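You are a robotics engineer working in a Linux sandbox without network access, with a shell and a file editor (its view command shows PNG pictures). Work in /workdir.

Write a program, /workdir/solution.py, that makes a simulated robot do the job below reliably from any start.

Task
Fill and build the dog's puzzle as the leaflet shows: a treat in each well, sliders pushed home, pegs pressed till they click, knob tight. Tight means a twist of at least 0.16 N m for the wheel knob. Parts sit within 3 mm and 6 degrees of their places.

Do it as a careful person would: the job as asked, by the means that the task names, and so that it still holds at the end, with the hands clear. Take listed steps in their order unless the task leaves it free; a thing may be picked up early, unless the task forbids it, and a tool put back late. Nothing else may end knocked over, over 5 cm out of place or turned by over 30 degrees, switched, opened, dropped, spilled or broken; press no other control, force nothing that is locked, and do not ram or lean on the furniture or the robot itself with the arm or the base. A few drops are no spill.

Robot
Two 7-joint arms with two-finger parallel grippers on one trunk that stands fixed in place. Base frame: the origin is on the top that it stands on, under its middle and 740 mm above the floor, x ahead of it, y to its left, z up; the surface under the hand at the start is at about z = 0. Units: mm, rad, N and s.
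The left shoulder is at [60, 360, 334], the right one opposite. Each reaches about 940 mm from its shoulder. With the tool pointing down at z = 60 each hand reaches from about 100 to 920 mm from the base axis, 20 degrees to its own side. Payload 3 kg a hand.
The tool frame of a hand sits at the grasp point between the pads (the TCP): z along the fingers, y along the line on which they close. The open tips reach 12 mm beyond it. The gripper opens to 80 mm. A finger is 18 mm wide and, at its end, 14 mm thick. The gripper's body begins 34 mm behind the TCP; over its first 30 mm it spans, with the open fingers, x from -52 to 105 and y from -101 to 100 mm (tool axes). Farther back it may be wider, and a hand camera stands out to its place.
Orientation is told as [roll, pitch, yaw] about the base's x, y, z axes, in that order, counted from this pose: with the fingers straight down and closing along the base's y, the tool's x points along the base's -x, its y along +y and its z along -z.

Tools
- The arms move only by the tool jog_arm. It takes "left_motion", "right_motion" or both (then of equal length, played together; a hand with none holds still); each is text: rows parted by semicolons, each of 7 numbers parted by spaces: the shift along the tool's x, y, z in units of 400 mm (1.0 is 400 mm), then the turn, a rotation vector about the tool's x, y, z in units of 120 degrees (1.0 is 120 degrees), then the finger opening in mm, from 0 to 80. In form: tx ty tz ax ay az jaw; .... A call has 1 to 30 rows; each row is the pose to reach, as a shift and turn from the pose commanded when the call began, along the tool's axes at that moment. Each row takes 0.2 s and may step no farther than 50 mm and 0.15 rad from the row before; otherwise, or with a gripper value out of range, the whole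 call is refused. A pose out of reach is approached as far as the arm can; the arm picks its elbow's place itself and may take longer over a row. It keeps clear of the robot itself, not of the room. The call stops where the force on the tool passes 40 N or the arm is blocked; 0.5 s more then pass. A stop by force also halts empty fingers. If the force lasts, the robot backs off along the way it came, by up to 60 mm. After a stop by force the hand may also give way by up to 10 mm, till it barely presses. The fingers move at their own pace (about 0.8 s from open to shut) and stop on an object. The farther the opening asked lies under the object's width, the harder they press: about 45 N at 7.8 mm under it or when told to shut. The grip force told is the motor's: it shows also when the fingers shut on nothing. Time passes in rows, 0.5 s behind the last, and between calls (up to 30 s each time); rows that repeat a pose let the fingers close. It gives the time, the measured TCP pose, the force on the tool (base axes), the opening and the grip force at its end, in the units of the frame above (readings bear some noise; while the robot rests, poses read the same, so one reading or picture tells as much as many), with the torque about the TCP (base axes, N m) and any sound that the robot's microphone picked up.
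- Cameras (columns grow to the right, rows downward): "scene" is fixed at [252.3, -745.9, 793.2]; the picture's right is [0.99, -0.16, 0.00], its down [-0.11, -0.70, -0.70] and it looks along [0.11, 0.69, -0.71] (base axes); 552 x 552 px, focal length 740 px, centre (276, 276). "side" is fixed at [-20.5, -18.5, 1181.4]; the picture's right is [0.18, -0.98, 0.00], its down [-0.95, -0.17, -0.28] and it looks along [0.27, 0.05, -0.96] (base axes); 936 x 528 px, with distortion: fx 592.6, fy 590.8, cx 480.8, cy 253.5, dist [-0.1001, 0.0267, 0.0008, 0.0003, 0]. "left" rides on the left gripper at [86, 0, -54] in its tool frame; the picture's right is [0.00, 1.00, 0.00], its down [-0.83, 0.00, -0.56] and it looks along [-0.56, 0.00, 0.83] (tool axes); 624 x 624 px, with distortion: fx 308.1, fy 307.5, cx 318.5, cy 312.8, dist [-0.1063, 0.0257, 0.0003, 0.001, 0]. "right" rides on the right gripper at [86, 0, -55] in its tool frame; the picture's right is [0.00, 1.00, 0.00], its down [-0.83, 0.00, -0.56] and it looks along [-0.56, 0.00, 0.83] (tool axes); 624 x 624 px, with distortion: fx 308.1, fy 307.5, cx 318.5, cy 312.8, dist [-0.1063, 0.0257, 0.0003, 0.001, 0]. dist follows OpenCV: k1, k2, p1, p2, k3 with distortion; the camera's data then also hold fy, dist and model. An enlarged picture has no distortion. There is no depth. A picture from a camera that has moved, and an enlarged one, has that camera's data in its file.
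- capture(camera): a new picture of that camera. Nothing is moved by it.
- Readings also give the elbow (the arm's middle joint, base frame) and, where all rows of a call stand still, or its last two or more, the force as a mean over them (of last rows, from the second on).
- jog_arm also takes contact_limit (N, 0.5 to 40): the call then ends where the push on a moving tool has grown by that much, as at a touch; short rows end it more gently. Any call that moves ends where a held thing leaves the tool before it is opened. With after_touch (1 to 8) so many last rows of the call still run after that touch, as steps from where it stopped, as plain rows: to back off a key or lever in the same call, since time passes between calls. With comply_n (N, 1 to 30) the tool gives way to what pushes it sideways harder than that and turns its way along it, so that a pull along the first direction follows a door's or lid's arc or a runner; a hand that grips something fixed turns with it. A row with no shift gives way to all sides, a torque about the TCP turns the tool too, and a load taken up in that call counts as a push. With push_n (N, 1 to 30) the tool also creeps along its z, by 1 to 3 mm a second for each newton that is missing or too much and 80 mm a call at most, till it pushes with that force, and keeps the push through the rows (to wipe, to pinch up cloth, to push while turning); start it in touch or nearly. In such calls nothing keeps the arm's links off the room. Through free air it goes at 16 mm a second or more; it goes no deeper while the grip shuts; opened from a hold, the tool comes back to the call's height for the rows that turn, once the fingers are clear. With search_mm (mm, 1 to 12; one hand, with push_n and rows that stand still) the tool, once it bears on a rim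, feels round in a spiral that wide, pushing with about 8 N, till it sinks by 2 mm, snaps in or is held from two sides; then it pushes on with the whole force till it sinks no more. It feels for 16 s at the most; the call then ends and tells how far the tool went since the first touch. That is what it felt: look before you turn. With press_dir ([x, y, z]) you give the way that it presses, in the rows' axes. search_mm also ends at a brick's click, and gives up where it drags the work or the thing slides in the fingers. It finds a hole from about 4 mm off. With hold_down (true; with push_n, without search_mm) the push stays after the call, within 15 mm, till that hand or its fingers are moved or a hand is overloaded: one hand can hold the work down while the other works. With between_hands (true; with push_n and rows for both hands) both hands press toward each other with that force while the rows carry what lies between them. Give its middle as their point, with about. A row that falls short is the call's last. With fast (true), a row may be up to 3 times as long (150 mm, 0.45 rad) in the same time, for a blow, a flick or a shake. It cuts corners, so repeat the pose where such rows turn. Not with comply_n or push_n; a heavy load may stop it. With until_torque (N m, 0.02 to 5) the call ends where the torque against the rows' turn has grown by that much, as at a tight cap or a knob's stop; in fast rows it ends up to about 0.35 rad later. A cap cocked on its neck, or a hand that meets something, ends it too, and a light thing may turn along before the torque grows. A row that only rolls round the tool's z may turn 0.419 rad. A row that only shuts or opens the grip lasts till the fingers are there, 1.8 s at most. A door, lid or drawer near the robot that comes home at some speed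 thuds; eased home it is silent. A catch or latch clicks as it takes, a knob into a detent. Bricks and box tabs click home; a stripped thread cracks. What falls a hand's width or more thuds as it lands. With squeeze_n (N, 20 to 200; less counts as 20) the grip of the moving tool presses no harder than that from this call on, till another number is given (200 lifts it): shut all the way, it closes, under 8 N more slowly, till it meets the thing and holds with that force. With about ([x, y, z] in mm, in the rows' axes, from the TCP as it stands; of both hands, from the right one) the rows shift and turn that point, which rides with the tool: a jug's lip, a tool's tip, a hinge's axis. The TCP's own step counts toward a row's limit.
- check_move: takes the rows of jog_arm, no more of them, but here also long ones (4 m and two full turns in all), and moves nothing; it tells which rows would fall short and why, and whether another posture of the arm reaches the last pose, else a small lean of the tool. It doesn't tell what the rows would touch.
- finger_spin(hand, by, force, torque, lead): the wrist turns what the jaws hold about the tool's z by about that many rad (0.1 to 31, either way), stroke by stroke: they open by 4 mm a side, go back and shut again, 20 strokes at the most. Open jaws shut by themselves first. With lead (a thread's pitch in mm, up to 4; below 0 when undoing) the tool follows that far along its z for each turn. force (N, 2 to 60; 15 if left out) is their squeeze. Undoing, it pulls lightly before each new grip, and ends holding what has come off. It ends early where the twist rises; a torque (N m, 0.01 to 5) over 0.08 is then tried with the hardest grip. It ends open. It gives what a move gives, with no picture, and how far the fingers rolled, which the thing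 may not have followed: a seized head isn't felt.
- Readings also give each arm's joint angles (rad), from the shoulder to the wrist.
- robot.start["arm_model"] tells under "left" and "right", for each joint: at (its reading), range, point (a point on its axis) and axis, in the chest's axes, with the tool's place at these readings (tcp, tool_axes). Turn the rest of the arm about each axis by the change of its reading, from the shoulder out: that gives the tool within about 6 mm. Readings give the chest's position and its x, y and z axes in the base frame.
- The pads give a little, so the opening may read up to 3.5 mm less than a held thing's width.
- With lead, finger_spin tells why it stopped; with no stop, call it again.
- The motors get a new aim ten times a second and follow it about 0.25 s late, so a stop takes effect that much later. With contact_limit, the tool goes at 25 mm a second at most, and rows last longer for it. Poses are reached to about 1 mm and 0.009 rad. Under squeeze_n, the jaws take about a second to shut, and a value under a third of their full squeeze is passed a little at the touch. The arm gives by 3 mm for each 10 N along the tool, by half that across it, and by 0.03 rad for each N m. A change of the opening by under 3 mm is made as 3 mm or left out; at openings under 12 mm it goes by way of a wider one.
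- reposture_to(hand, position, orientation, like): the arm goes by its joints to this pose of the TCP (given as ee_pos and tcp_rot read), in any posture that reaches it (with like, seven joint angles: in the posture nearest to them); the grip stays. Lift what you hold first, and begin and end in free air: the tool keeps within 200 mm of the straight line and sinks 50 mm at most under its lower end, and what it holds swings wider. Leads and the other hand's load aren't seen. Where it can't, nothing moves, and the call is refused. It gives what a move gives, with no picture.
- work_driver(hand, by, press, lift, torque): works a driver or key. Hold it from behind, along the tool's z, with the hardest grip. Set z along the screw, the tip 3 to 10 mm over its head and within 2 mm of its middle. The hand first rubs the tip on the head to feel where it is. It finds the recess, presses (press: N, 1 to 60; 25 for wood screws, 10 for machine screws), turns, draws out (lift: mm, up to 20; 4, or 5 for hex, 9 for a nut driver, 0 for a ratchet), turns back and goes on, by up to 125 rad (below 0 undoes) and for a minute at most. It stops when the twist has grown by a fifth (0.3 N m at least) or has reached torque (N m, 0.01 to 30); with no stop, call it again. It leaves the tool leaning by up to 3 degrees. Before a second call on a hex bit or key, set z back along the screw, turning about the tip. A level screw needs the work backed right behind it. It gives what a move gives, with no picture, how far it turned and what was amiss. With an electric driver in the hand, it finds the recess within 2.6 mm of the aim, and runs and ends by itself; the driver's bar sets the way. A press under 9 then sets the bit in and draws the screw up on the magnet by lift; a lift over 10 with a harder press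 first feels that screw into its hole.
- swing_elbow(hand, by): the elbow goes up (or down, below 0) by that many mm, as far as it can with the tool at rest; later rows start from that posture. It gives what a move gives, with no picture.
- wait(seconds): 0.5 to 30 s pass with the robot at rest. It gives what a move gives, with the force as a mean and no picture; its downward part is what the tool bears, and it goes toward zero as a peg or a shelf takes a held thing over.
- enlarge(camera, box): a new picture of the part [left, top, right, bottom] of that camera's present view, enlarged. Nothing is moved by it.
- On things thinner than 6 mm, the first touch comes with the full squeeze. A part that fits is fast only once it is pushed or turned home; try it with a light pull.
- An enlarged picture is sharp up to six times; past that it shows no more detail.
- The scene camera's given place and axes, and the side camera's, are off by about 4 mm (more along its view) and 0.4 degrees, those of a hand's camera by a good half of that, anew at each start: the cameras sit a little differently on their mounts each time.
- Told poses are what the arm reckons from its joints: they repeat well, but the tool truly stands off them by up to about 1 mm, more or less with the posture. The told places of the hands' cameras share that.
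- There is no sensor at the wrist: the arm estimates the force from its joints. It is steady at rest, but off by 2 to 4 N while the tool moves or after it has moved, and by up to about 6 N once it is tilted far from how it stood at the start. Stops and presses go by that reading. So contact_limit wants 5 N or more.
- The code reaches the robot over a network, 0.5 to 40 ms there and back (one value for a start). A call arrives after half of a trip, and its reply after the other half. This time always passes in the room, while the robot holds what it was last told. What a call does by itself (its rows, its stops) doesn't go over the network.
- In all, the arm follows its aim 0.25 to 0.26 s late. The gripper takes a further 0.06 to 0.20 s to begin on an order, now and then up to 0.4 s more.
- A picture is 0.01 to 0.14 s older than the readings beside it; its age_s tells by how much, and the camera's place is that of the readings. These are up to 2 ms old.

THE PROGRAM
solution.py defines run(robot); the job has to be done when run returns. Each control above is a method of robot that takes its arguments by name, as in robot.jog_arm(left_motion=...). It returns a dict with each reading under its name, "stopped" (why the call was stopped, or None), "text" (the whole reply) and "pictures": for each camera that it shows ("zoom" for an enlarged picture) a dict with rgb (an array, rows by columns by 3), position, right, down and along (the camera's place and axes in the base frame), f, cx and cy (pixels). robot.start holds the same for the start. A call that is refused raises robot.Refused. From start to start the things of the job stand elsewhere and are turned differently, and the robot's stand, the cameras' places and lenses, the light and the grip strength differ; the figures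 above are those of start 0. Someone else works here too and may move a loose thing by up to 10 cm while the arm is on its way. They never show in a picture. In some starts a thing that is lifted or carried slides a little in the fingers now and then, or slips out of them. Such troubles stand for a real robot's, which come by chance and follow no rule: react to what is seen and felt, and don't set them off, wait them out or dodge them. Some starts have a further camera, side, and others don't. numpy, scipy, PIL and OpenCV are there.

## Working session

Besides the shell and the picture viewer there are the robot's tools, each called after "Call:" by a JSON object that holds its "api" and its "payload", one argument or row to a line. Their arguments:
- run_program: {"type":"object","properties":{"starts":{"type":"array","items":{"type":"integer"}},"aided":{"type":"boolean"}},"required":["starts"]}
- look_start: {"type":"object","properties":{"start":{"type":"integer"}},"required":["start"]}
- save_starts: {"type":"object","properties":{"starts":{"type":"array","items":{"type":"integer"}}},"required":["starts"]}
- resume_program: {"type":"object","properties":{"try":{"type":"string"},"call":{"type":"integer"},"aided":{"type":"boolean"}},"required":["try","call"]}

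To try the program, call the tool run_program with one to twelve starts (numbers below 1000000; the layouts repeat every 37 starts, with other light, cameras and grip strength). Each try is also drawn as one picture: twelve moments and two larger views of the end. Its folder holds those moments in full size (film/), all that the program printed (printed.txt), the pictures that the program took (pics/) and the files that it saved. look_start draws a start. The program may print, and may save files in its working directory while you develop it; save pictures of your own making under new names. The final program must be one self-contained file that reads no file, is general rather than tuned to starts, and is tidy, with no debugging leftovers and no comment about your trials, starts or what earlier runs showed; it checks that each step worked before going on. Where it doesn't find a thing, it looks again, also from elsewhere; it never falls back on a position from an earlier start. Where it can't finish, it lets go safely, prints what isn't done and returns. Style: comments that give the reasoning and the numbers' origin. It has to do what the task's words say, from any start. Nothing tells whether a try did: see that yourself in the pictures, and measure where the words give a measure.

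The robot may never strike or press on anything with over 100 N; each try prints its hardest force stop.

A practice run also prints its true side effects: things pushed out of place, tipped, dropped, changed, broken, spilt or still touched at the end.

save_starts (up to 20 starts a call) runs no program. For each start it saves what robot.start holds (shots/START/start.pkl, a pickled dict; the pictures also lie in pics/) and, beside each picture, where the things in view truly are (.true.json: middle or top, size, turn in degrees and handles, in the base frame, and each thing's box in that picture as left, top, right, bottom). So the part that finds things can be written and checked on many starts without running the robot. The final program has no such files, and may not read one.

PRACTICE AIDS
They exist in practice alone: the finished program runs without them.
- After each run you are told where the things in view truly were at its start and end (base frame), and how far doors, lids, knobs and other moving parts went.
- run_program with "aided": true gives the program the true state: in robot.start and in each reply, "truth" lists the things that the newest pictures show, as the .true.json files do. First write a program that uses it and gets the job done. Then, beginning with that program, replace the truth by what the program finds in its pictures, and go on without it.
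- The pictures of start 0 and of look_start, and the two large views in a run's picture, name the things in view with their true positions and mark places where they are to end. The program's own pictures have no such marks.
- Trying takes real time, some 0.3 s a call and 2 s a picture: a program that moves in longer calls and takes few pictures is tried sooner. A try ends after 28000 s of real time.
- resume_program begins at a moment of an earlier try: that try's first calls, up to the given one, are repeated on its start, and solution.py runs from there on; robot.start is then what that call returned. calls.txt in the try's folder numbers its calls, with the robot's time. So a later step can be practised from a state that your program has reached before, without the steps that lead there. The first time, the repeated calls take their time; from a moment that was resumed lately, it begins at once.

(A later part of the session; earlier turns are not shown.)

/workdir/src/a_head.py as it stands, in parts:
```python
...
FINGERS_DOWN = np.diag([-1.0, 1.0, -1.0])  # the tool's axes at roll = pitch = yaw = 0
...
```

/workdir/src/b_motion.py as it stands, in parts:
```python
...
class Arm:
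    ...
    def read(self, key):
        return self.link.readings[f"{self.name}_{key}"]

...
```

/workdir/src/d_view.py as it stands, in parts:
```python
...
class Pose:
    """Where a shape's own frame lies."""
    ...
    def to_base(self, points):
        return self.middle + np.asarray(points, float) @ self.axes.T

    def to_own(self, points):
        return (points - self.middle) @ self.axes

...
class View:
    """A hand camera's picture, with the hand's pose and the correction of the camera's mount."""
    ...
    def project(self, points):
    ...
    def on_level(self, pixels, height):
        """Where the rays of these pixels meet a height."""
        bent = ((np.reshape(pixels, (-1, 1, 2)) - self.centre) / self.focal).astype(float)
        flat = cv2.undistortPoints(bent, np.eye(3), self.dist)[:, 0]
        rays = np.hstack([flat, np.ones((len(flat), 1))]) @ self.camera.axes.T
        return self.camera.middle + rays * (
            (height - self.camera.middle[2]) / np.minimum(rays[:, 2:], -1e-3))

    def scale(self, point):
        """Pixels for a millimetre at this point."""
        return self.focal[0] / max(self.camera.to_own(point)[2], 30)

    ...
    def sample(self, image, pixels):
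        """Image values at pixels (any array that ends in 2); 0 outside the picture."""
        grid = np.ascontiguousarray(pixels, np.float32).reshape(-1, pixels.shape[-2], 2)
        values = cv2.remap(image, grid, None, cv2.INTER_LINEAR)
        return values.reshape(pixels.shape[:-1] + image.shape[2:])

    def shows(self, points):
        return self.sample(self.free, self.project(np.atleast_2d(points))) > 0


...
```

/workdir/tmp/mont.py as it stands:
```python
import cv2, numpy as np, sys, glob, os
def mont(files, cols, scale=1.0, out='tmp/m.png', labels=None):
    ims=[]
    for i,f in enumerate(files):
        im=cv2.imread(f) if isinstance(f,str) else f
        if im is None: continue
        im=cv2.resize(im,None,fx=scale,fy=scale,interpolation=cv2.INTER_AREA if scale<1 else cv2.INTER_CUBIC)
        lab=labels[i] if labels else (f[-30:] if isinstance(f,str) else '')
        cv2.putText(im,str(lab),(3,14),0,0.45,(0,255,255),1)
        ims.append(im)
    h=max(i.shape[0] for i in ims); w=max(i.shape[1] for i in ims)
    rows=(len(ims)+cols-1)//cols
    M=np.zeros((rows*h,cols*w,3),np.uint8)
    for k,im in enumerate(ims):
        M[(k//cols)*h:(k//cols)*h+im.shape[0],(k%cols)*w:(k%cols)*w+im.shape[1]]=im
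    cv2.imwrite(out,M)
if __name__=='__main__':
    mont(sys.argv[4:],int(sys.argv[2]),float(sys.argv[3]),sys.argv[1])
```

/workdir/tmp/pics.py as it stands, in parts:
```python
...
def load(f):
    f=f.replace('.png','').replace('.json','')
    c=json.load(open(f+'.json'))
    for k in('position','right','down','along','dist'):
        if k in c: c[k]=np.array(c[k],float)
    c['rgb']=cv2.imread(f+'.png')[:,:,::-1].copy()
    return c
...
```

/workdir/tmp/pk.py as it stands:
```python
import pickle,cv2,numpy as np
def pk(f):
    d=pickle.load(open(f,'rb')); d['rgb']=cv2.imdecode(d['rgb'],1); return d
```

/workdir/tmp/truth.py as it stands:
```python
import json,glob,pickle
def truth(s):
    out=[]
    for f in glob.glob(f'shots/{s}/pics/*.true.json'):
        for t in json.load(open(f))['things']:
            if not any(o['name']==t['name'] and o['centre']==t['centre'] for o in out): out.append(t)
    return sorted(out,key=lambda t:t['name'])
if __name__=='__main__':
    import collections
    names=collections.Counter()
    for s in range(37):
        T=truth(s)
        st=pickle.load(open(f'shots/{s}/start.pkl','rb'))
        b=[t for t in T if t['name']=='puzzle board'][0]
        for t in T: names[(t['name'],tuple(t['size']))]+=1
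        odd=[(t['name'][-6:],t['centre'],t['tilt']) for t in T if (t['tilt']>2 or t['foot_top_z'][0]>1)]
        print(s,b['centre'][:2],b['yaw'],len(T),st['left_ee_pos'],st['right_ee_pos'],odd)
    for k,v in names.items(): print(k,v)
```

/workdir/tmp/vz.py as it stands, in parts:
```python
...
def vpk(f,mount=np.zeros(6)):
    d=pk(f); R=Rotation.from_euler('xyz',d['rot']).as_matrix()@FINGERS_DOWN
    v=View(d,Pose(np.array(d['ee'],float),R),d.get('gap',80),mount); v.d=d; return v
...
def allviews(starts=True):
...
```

View /workdir/tmp/m1.png

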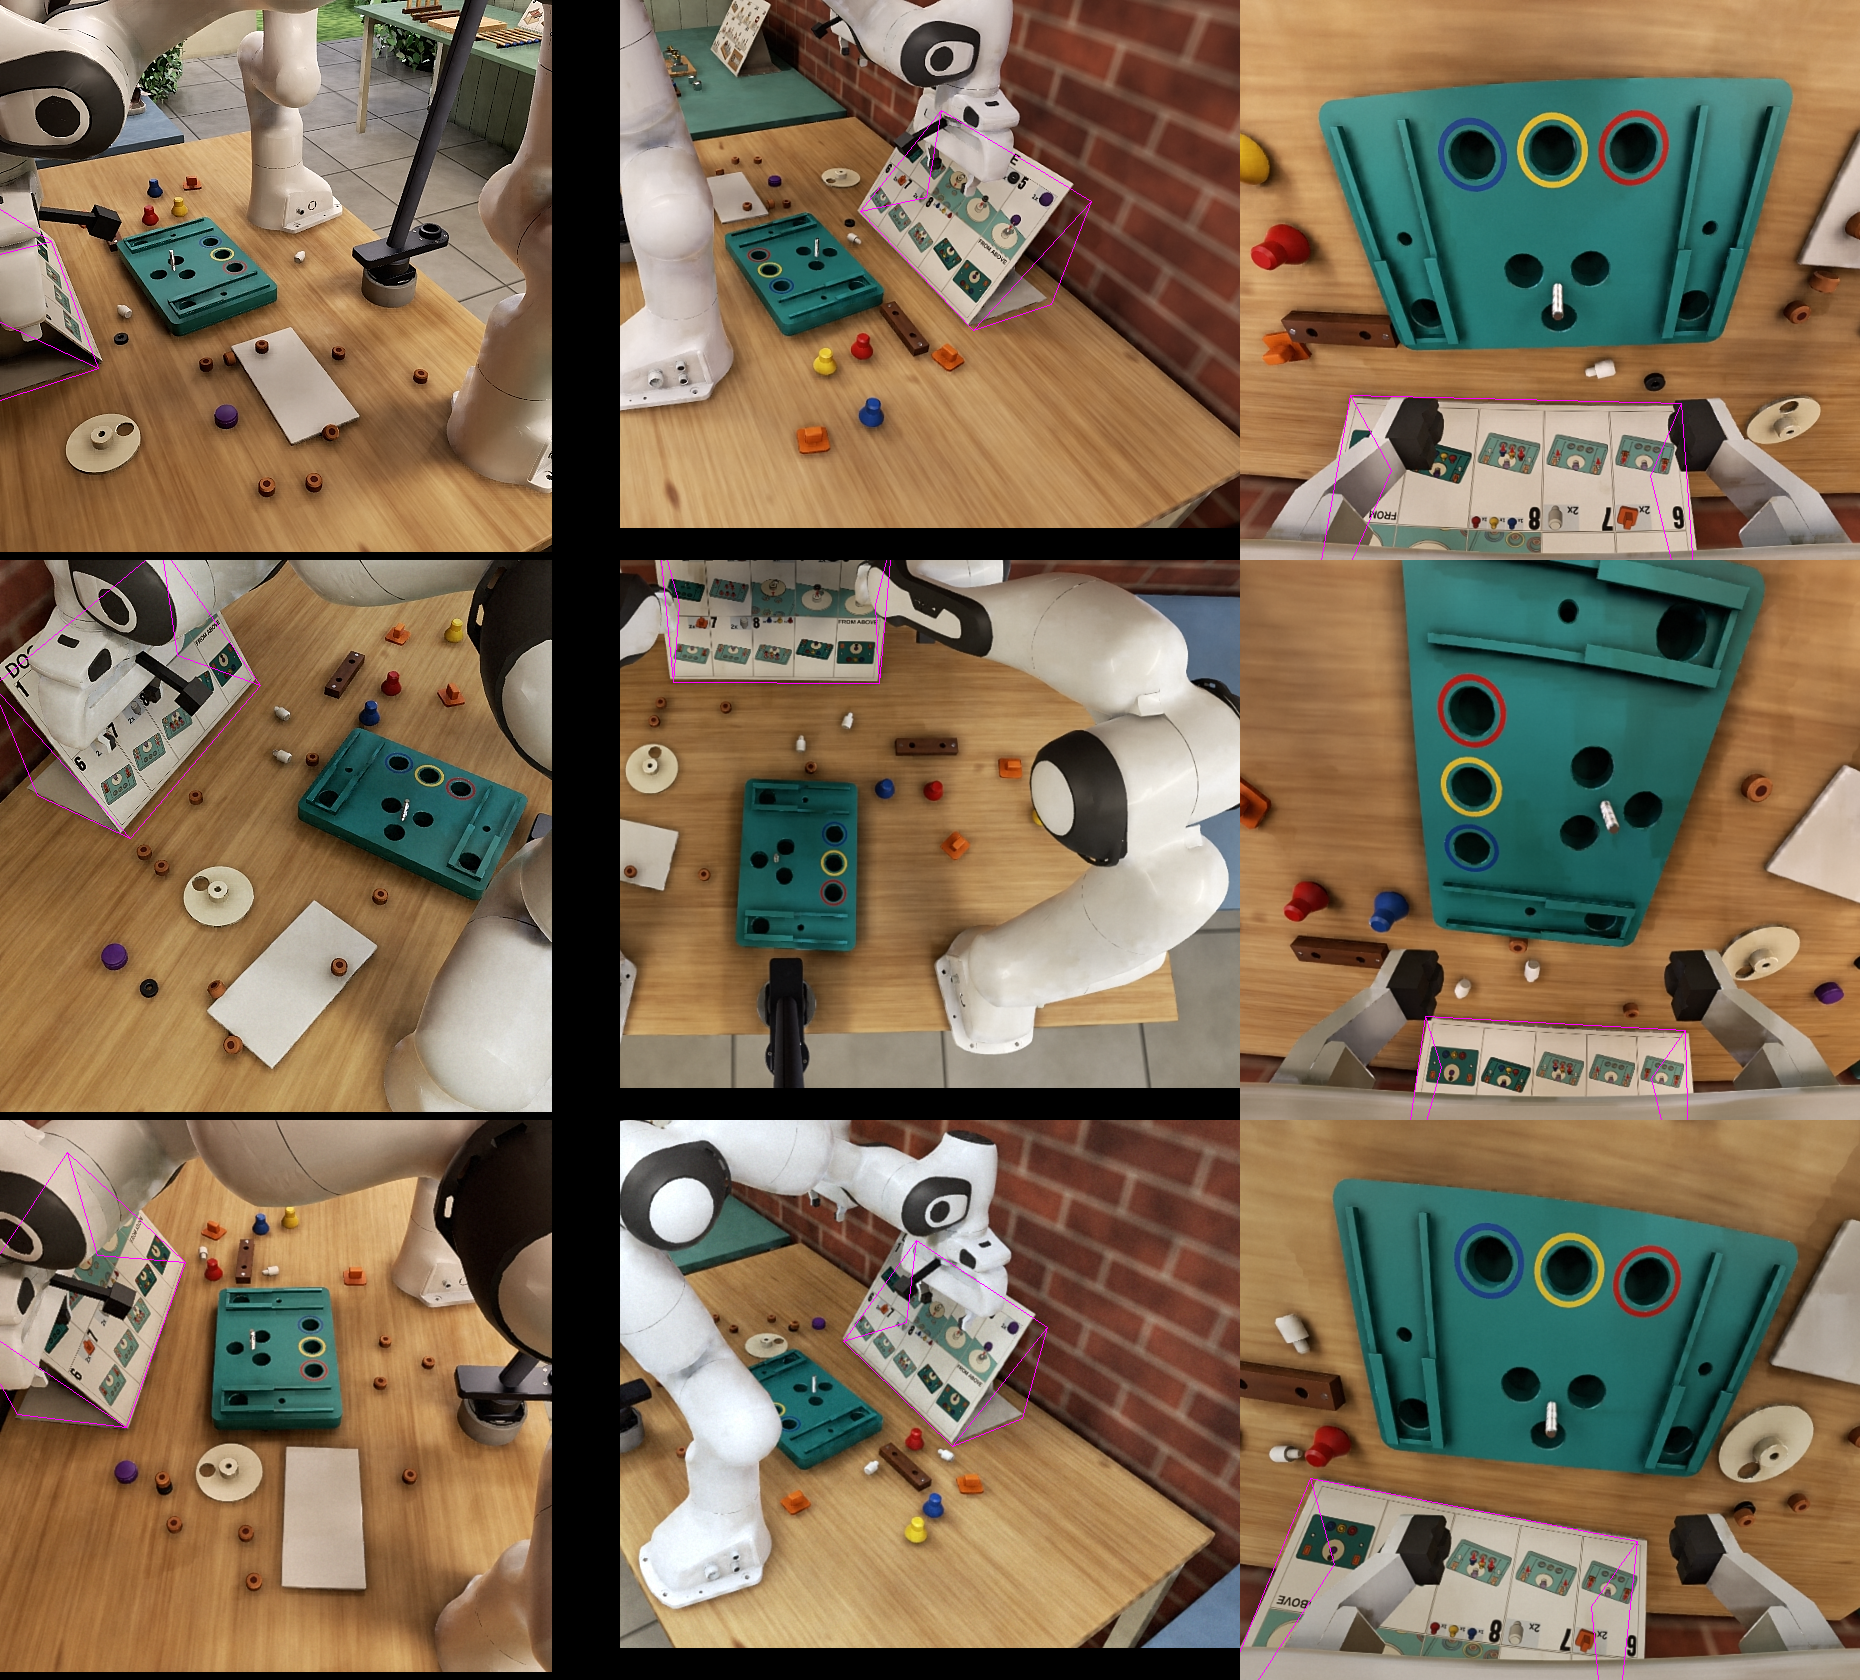

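```bash
cd /workdir && cat > tmp/t9.py <<'E'
exec(open('tmp/vz.py').read())
import collections
mounts=pickle.load(open('/workdir/tmp/mounts.pkl','rb'))
off={7:(0,0),11:(600,0),17:(1200,0),19:(0,367),2:(600,367),9:(1200,367),20:(0,734),24:(600,734)}
PT={7:dict(knob=[(143,194)],peg=[(444,189),(447,218)],pad=[(190,225)],rack=[(393,171)]),
11:dict(knob=[(843,266)],peg=[(1015,199),(1021,218)],pad=[(835,225)],rack=[(1027,172)]),
17:dict(knob=[(1377,175)],peg=[(1616,213),(1623,185)],pad=[(1430,258)],rack=[(1609,173)]),
19:dict(knob=[(52,596)],peg=[(268,519),(292,583)],pad=[(105,592)],rack=[(294,540)]),
2:dict(knob=[(860,508)],peg=[(1034,527),(1017,576)],pad=[(840,609)],rack=[(1027,557)]),
9:dict(knob=[(1321,522)],peg=[(1475,520),(1551,539)],pad=[(1325,603)],rack=[(1524,540)]),
20:dict(knob=[(249,937)],peg=[(349,910),(356,1035)],pad=[(255,977)],rack=[(444,924)]),
24:dict(knob=[(764,894)],peg=[(941,888),(910,904)],pad=[(790,970)],rack=[(992,906)])}
acc=collections.defaultdict(list)
for s,n,v in allviews(False):
    F=v.tones/[1,2,1]; G=np.mgrid[0:624:4,0:624:4].transpose(1,2,0)[...,::-1].reshape(-1,2); P=v.on_level(G,0); f=F[G[:,1],G[:,0]]
    ok=(P[:,0]>100)&(P[:,0]<650)&(abs(P[:,1])<520)&(v.free[G[:,1],G[:,0]]>0)&(f[:,1]>0.1)&(f[:,2]<-0.2)
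    w=np.median(f[ok],0)
    for k,pts in PT[s].items():
        for c,r in pts:
            p=np.array([997-3*(r-off[s][1]),900-3*(c-off[s][0]),0.]); h={'knob':12,'peg':9,'pad':8,'rack':20}[k]
            v0=vpk(f"runs/{'010' if s in(7,11,17,19) else '011'}_start{s}/s{'L' if p[1]>0 else 'R'}0.pkl"); p=p+(v0.camera.middle-p)*h/v0.camera.middle[2]
            q=p+np.random.uniform(-1,1,(30,3))*{'knob':[8,8,0],'peg':[4,4,0],'pad':[25,25,0],'rack':[6,14,0]}[k]
            if v.shows(q).all() and v.camera.to_own(p)[2]>100 and n[1]==('L' if p[1]>0 else 'R'): acc[k].append(v.sample(F.astype(np.float32),v.project(q))-w)
for k,x in acc.items():
    x=np.vstack(x); print(k,len(x),[np.round(np.percentile(x[:,i],[5,25,50,75,95]),2).tolist() for i in range(3)])
E
python3 tmp/t9.py; python3 tmp/t6.py | tail -9
```

```text
knob 510 [[-0.82, -0.66, -0.54, -0.42, -0.13], [0.04, 0.17, 0.25, 0.31, 0.37], [0.83, 1.04, 1.14, 1.23, 1.29]]
pad 510 [[0.31, 0.41, 0.51, 0.58, 0.65], [-0.25, -0.25, -0.23, -0.22, -0.2], [0.34, 0.36, 0.37, 0.38, 0.39]]
peg 1680 [[0.14, 0.43, 0.54, 0.62, 0.71], [-0.27, -0.25, -0.24, -0.22, -0.18], [0.3, 0.34, 0.36, 0.38, 0.4]]
rack 540 [[-1.21, -0.89, -0.76, -0.69, -0.46], [0.12, 0.18, 0.2, 0.23, 0.26], [-0.08, -0.02, 0.04, 0.07, 0.14]]
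wood 54822 [[-0.64, -0.16, 0.0, 0.13, 0.28], [-0.09, -0.04, 0.0, 0.03, 0.1], [-0.11, -0.04, -0.0, 0.03, 0.09]]
puzzle board 8640 [[-1.7, -0.66, -0.26, -0.13, 0.03], [-1.3, -1.12, -1.01, -0.85, -0.53], [0.29, 0.36, 0.38, 0.4, 0.44]]
puzzle slider 7080 [[-1.32, -1.0, -0.72, -0.31, 0.03], [0.26, 0.43, 0.59, 0.69, 0.83], [-0.77, -0.62, -0.47, -0.31, -0.07]]
round dog treat 30240 [[-1.25, -0.91, -0.61, -0.36, -0.16], [0.2, 0.25, 0.3, 0.39, 0.5], [-0.27, -0.16, -0.1, -0.06, 0.08]]
wheel collar 4860 [[-2.0, -1.65, -1.39, -1.17, -0.69], [-0.24, -0.2, -0.15, -0.07, 0.24], [-0.09, 0.26, 0.33, 0.37, 0.42]]
window wheel 6060 [[-0.4, 0.04, 0.28, 0.4, 0.52], [-0.23, -0.21, -0.18, -0.16, -0.1], [0.11, 0.19, 0.23, 0.27, 0.32]]
yellow cone 3660 [[-0.8, -0.39, -0.13, 0.06, 0.31], [-0.15, -0.08, -0.01, 0.06, 0.17], [-1.15, -1.04, -0.93, -0.78, -0.51]]
blue cone 2520 [[-1.34, -1.08, -0.84, -0.56, -0.24], [-0.81, -0.71, -0.63, -0.55, -0.35], [0.79, 0.91, 0.96, 1.01, 1.09]]
red cone 3120 [[-1.53, -1.34, -1.09, -0.83, -0.48], [0.82, 1.07, 1.22, 1.33, 1.46], [0.07, 0.18, 0.23, 0.29, 0.35]]
```

View /workdir/tmp/m1.png

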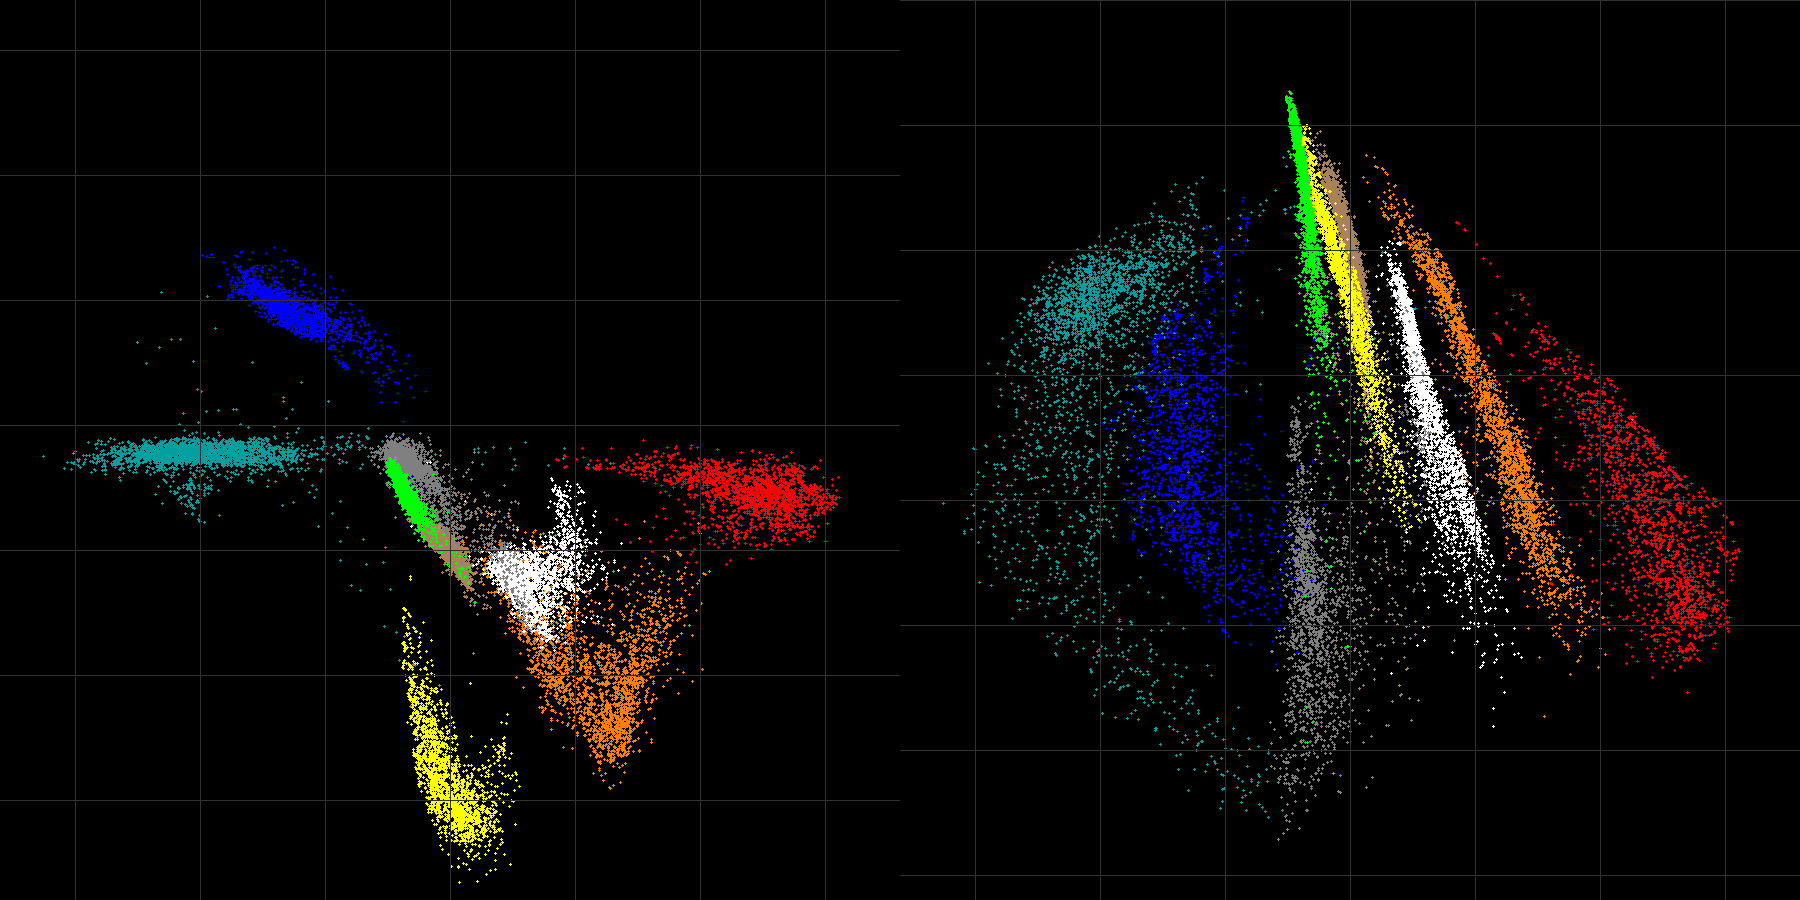

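```bash
cd /workdir && cat > src/e_colour.py <<'E'
# ---------------------------------------------------------------------------------------------
# Colours
# ---------------------------------------------------------------------------------------------

# Each material from light to shade: log brightness, red less green, blue less green, all
# counted from the table's wood, which takes out a camera's exposure and colour cast.
MATERIALS = {
    "wood": [(0.35, -0.11, 0.08), (-0.2, 0.04, -0.04), (-1.4, 0.14, -0.03)],
    "treat": [(0.0, 0.17, -0.03), (-0.9, 0.38, -0.16), (-1.5, 0.55, 0.12)],
    "rack": [(-0.45, 0.15, 0.08), (-1.4, 0.27, 0.05)],
    "orange": [(0.15, 0.2, -0.2), (-0.6, 0.55, -0.6), (-1.5, 0.9, -0.3)],
    "red": [(-0.3, 0.7, 0.3), (-1.5, 1.35, 0.2)],
    "yellow": [(0.4, -0.16, -0.5), (-0.3, 0.02, -1.05), (-1.1, 0.2, -0.9)],
    "blue": [(-0.2, -0.5, 0.85), (-0.9, -0.7, 1.0), (-1.5, -0.45, 0.8)],
    "purple": [(-0.1, 0.05, 0.85), (-0.6, 0.28, 1.2), (-1.3, 0.4, 1.1)],
    "teal": [(0.1, -0.6, 0.38), (-0.4, -1.2, 0.38), (-1.4, -1.1, 0.38), (-2.0, -0.6, 0.38)],
    "black": [(-0.9, -0.18, 0.35), (-2.4, -0.22, 0.37)],
    "pale": [(0.75, -0.26, 0.39), (-0.4, -0.18, 0.32), (0.4, -0.2, 0.26), (-0.2, -0.13, 0.17)],
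}
TONE_STEP = np.array([0.1, 0.02, 0.03])  # about the scatter of one material's tones
TONE_LOW, TONE_HIGH = np.array([-3.0, -1.5, -1.4]), np.array([1.0, 1.6, 1.5])


def material_table():
    """The nearest material (from 1 up) for each cell of tones."""
    seeds = np.zeros(((TONE_HIGH - TONE_LOW) / TONE_STEP + 1).astype(int), np.uint8)
    for number, path in enumerate(MATERIALS.values(), 1):
        for a, b in zip(path, path[1:]):
            cells = np.rint((np.linspace(a, b, 50) - TONE_LOW) / TONE_STEP).astype(int)
            seeds[tuple(cells.T)] = number
    nearest = ndimage.distance_transform_edt(seeds == 0, return_distances=False,
                                             return_indices=True)
    return seeds[tuple(nearest)]


MATERIAL_TABLE = material_table()


def wood_tone(view):
    """The median tone of the table top, or None where too little of it shows."""
    pixels = np.mgrid[0:view.free.shape[1]:6, 0:view.free.shape[0]:6].reshape(2, -1).T
    tones = view.tones[pixels[:, 1], pixels[:, 0]] / [1, 2, 1]
    x, y, _ = view.on_level(pixels, 0).T
    wood = ((0 < x) & (x < 750) & (abs(y) < 600) & (view.free[pixels[:, 1], pixels[:, 0]] > 0)
            & (abs(tones[:, 1] - 0.28) < 0.18) & (tones[:, 2] < -0.25))  # as any camera shows it
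    return np.median(tones[wood], axis=0) if wood.mean() > 0.15 else None


def label_materials(view, wood):
    """Each pixel's material; 0 where the hand is in the way."""
    tones = np.clip(view.tones / [1, 2, 1] - wood, TONE_LOW, TONE_HIGH - TONE_STEP)
    cells = np.rint((tones - TONE_LOW) / TONE_STEP).astype(np.int16)
    return MATERIAL_TABLE[cells[..., 0], cells[..., 1], cells[..., 2]] * view.free


def made_of(labels, *names):
    return np.isin(labels, [list(MATERIALS).index(name) + 1 for name in names])


E
cat >> tmp/vz.py <<'E'
PAL=np.array([(0,0,0),(90,130,170),(0,255,0),(0,60,110),(0,128,255),(0,0,255),(0,255,255),(255,0,0),(255,0,255),(160,160,0),(60,60,60),(255,255,255)],np.uint8)
E
cat > tmp/t10.py <<'E'
t0=__import__('time').time()
exec(open('tmp/vz.py').read())
print(time.time()-t0)
ims=[]
for f in sys.argv[1:]:
    v=vpk(f); t0=time.time(); w=wood_tone(v) if not f.endswith('z.pkl') else None
    if w is None: w=last
    last=w; l=label_materials(v,w); print(time.time()-t0,w)
    ims+=[v.rgb[...,::-1].copy(),PAL[l]]
mont(ims,4,0.75,'tmp/m1.png')
E
python3 tmp/t10.py runs/010_start7/sL0.pkl runs/010_start19/sR0.pkl runs/011_start20/sL0.pkl runs/011_start9/sR0.pkl runs/016_start0/p2.pkl runs/016_start0/p2z.pkl runs/016_start111/t0214.pkl runs/016_start111/t0214z.pkl
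```

```text
0.5559959411621094
0.05640745162963867 [ 4.8455174   0.30065599 -0.43308669]
0.044820308685302734 [ 4.75713706  0.2097466  -0.36292274]
0.03789710998535156 [ 4.93918037  0.31677595 -0.42140755]
0.04072737693786621 [ 4.82722473  0.29094863 -0.42750269]
0.0380854606628418 [ 5.08033133  0.23612295 -0.38141337]
0.03869152069091797 [ 5.08033133  0.23612295 -0.38141337]
0.03798675537109375 [ 4.73695111  0.29365049 -0.44031121]
0.033795833587646484 [ 4.73695111  0.29365049 -0.44031121]
```

View /workdir/tmp/m1.png

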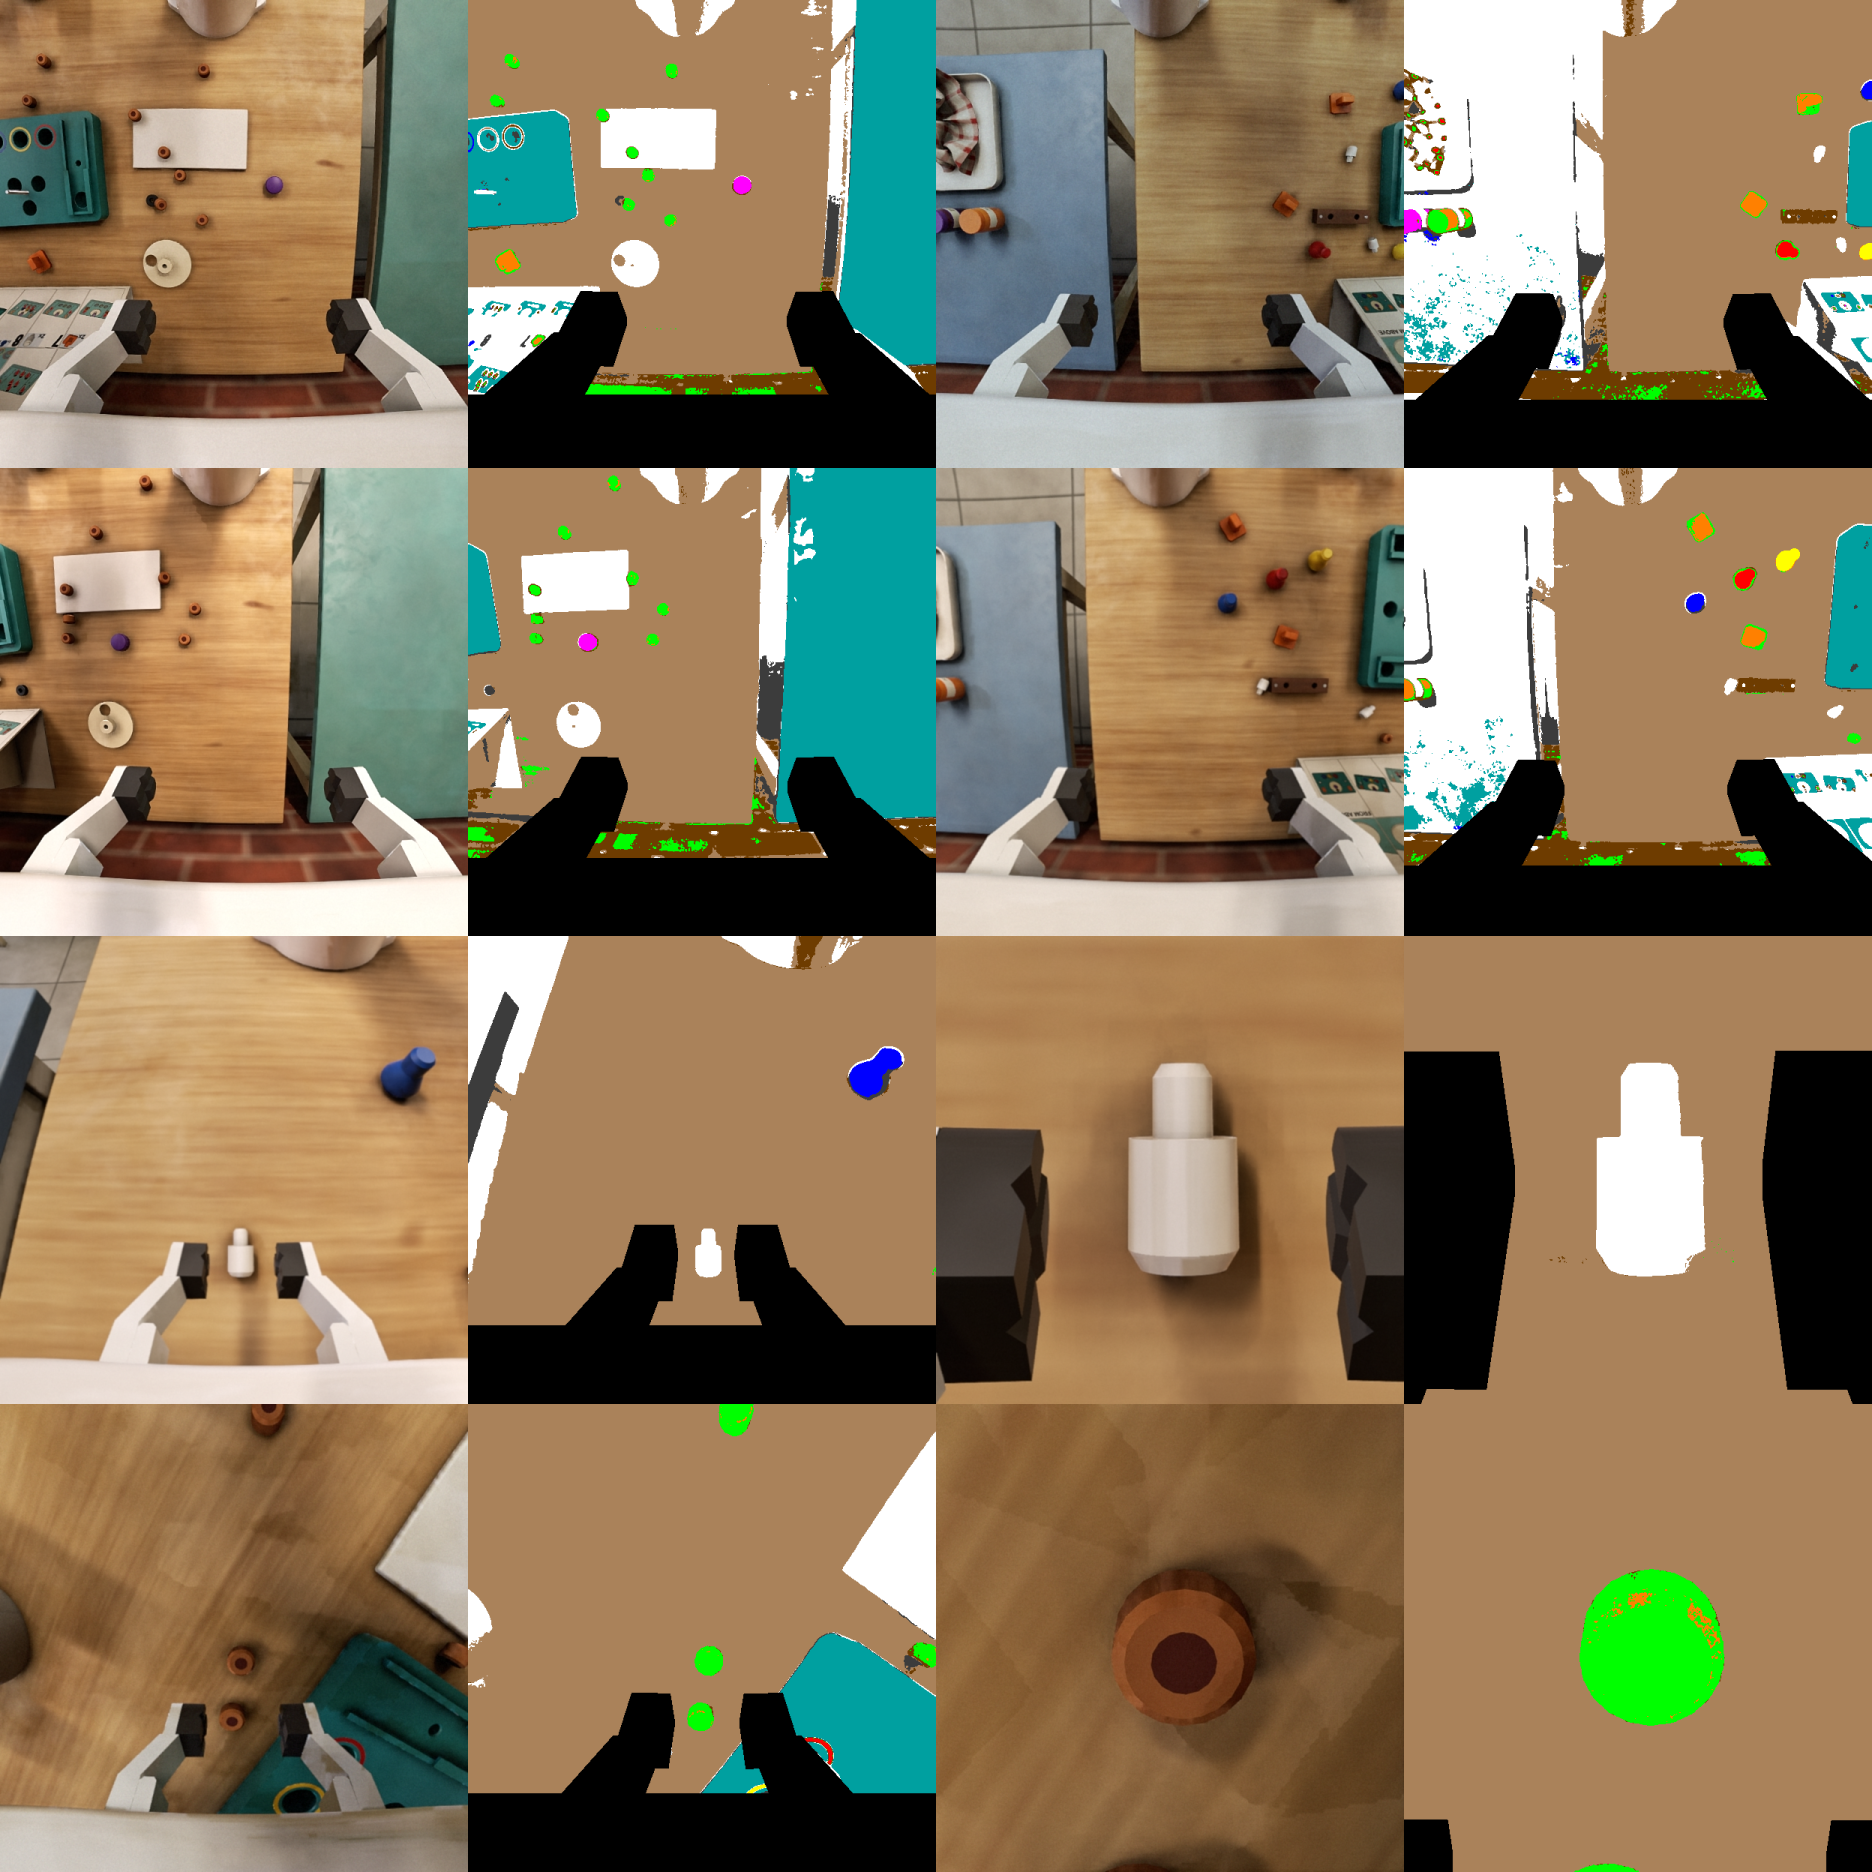

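```bash
cd /workdir && cat > tmp/t11.py <<'E'
exec(open('tmp/vz.py').read())
def wire(im,v,B,c,k,o):
    uv=(v.project(B)-o)*k
    for i in range(8):
        for j in range(i):
            if bin(i^j).count('1')==1: cv2.line(im,tuple(uv[i].astype(int)),tuple(uv[j].astype(int)),c,1,cv2.LINE_AA)
ims=[]
def crop(v,P,half):
    o=v.project(np.array(P,float))-half; k=460/(2*half)
    return cv2.warpAffine(v.rgb[...,::-1],np.array([[k,0,-k*o[0]],[0,k,-k*o[1]]]),(460,460),flags=cv2.INTER_CUBIC),k,o
n=0;m=0
for s in range(37):
    st=pickle.load(open(f'shots/{s}/start.pkl','rb'))
    for cam in('scene','side'):
        if cam not in st['pictures']: continue
        v=View(st['pictures'][cam],Pose(np.array([0,0,5000.]),np.eye(3)),80,np.zeros(6)); H,W=v.rgb.shape[:2]
        u=v.project(np.array([0,0,80.]))
        if 70<u[0]<W-70 and 70<u[1]<H-70 and n<8 and s%2==0:
            im,k,o=crop(v,[0,0,90],110*v.scale(np.zeros(3))+15); n+=1
            wire(im,v,box((-45,45),(-45,45),(0,45)),(255,0,255),k,o); wire(im,v,box((-100,60),(-25,25),(60,80)),(0,255,0),k,o); wire(im,v,box((-50,5),(-20,20),(80,250)),(255,255,0),k,o); ims.append(im)
for s in (20,24,2,5,9,13,30,33):
    st=pickle.load(open(f'shots/{s}/start.pkl','rb'))
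    for cam,h in(('side','right'),('scene','left'),('scene','right')):
        if cam not in st['pictures']: continue
        v=View(st['pictures'][cam],Pose(np.array([0,0,5000.]),np.eye(3)),80,np.zeros(6)); H,W=v.rgb.shape[:2]
        T=Pose(np.array(st[h+'_ee_pos']),Rotation.from_euler('xyz',st[h+'_tcp_rot']).as_matrix()@FINGERS_DOWN); u=v.project(T.middle+[0,0,60])
        if 70<u[0]<W-70 and 70<u[1]<H-70 and m<8:
            im,k,o=crop(v,T.middle+[0,0,70],150*v.scale(T.middle)); m+=1
            wire(im,v,T.to_base(box((-22,22),(-101,101),(-34,-100))),(255,0,255),k,o); wire(im,v,T.to_base(box((-52,-22),(-30,30),(-48,-100))),(0,255,0),k,o); wire(im,v,T.to_base(box((70,105),(-25,25),(-50,-85))),(255,255,0),k,o); ims.append(im)
mont(ims,4,1,'tmp/m1.png')
E
python3 tmp/t11.py
```

```text
(no output)
```

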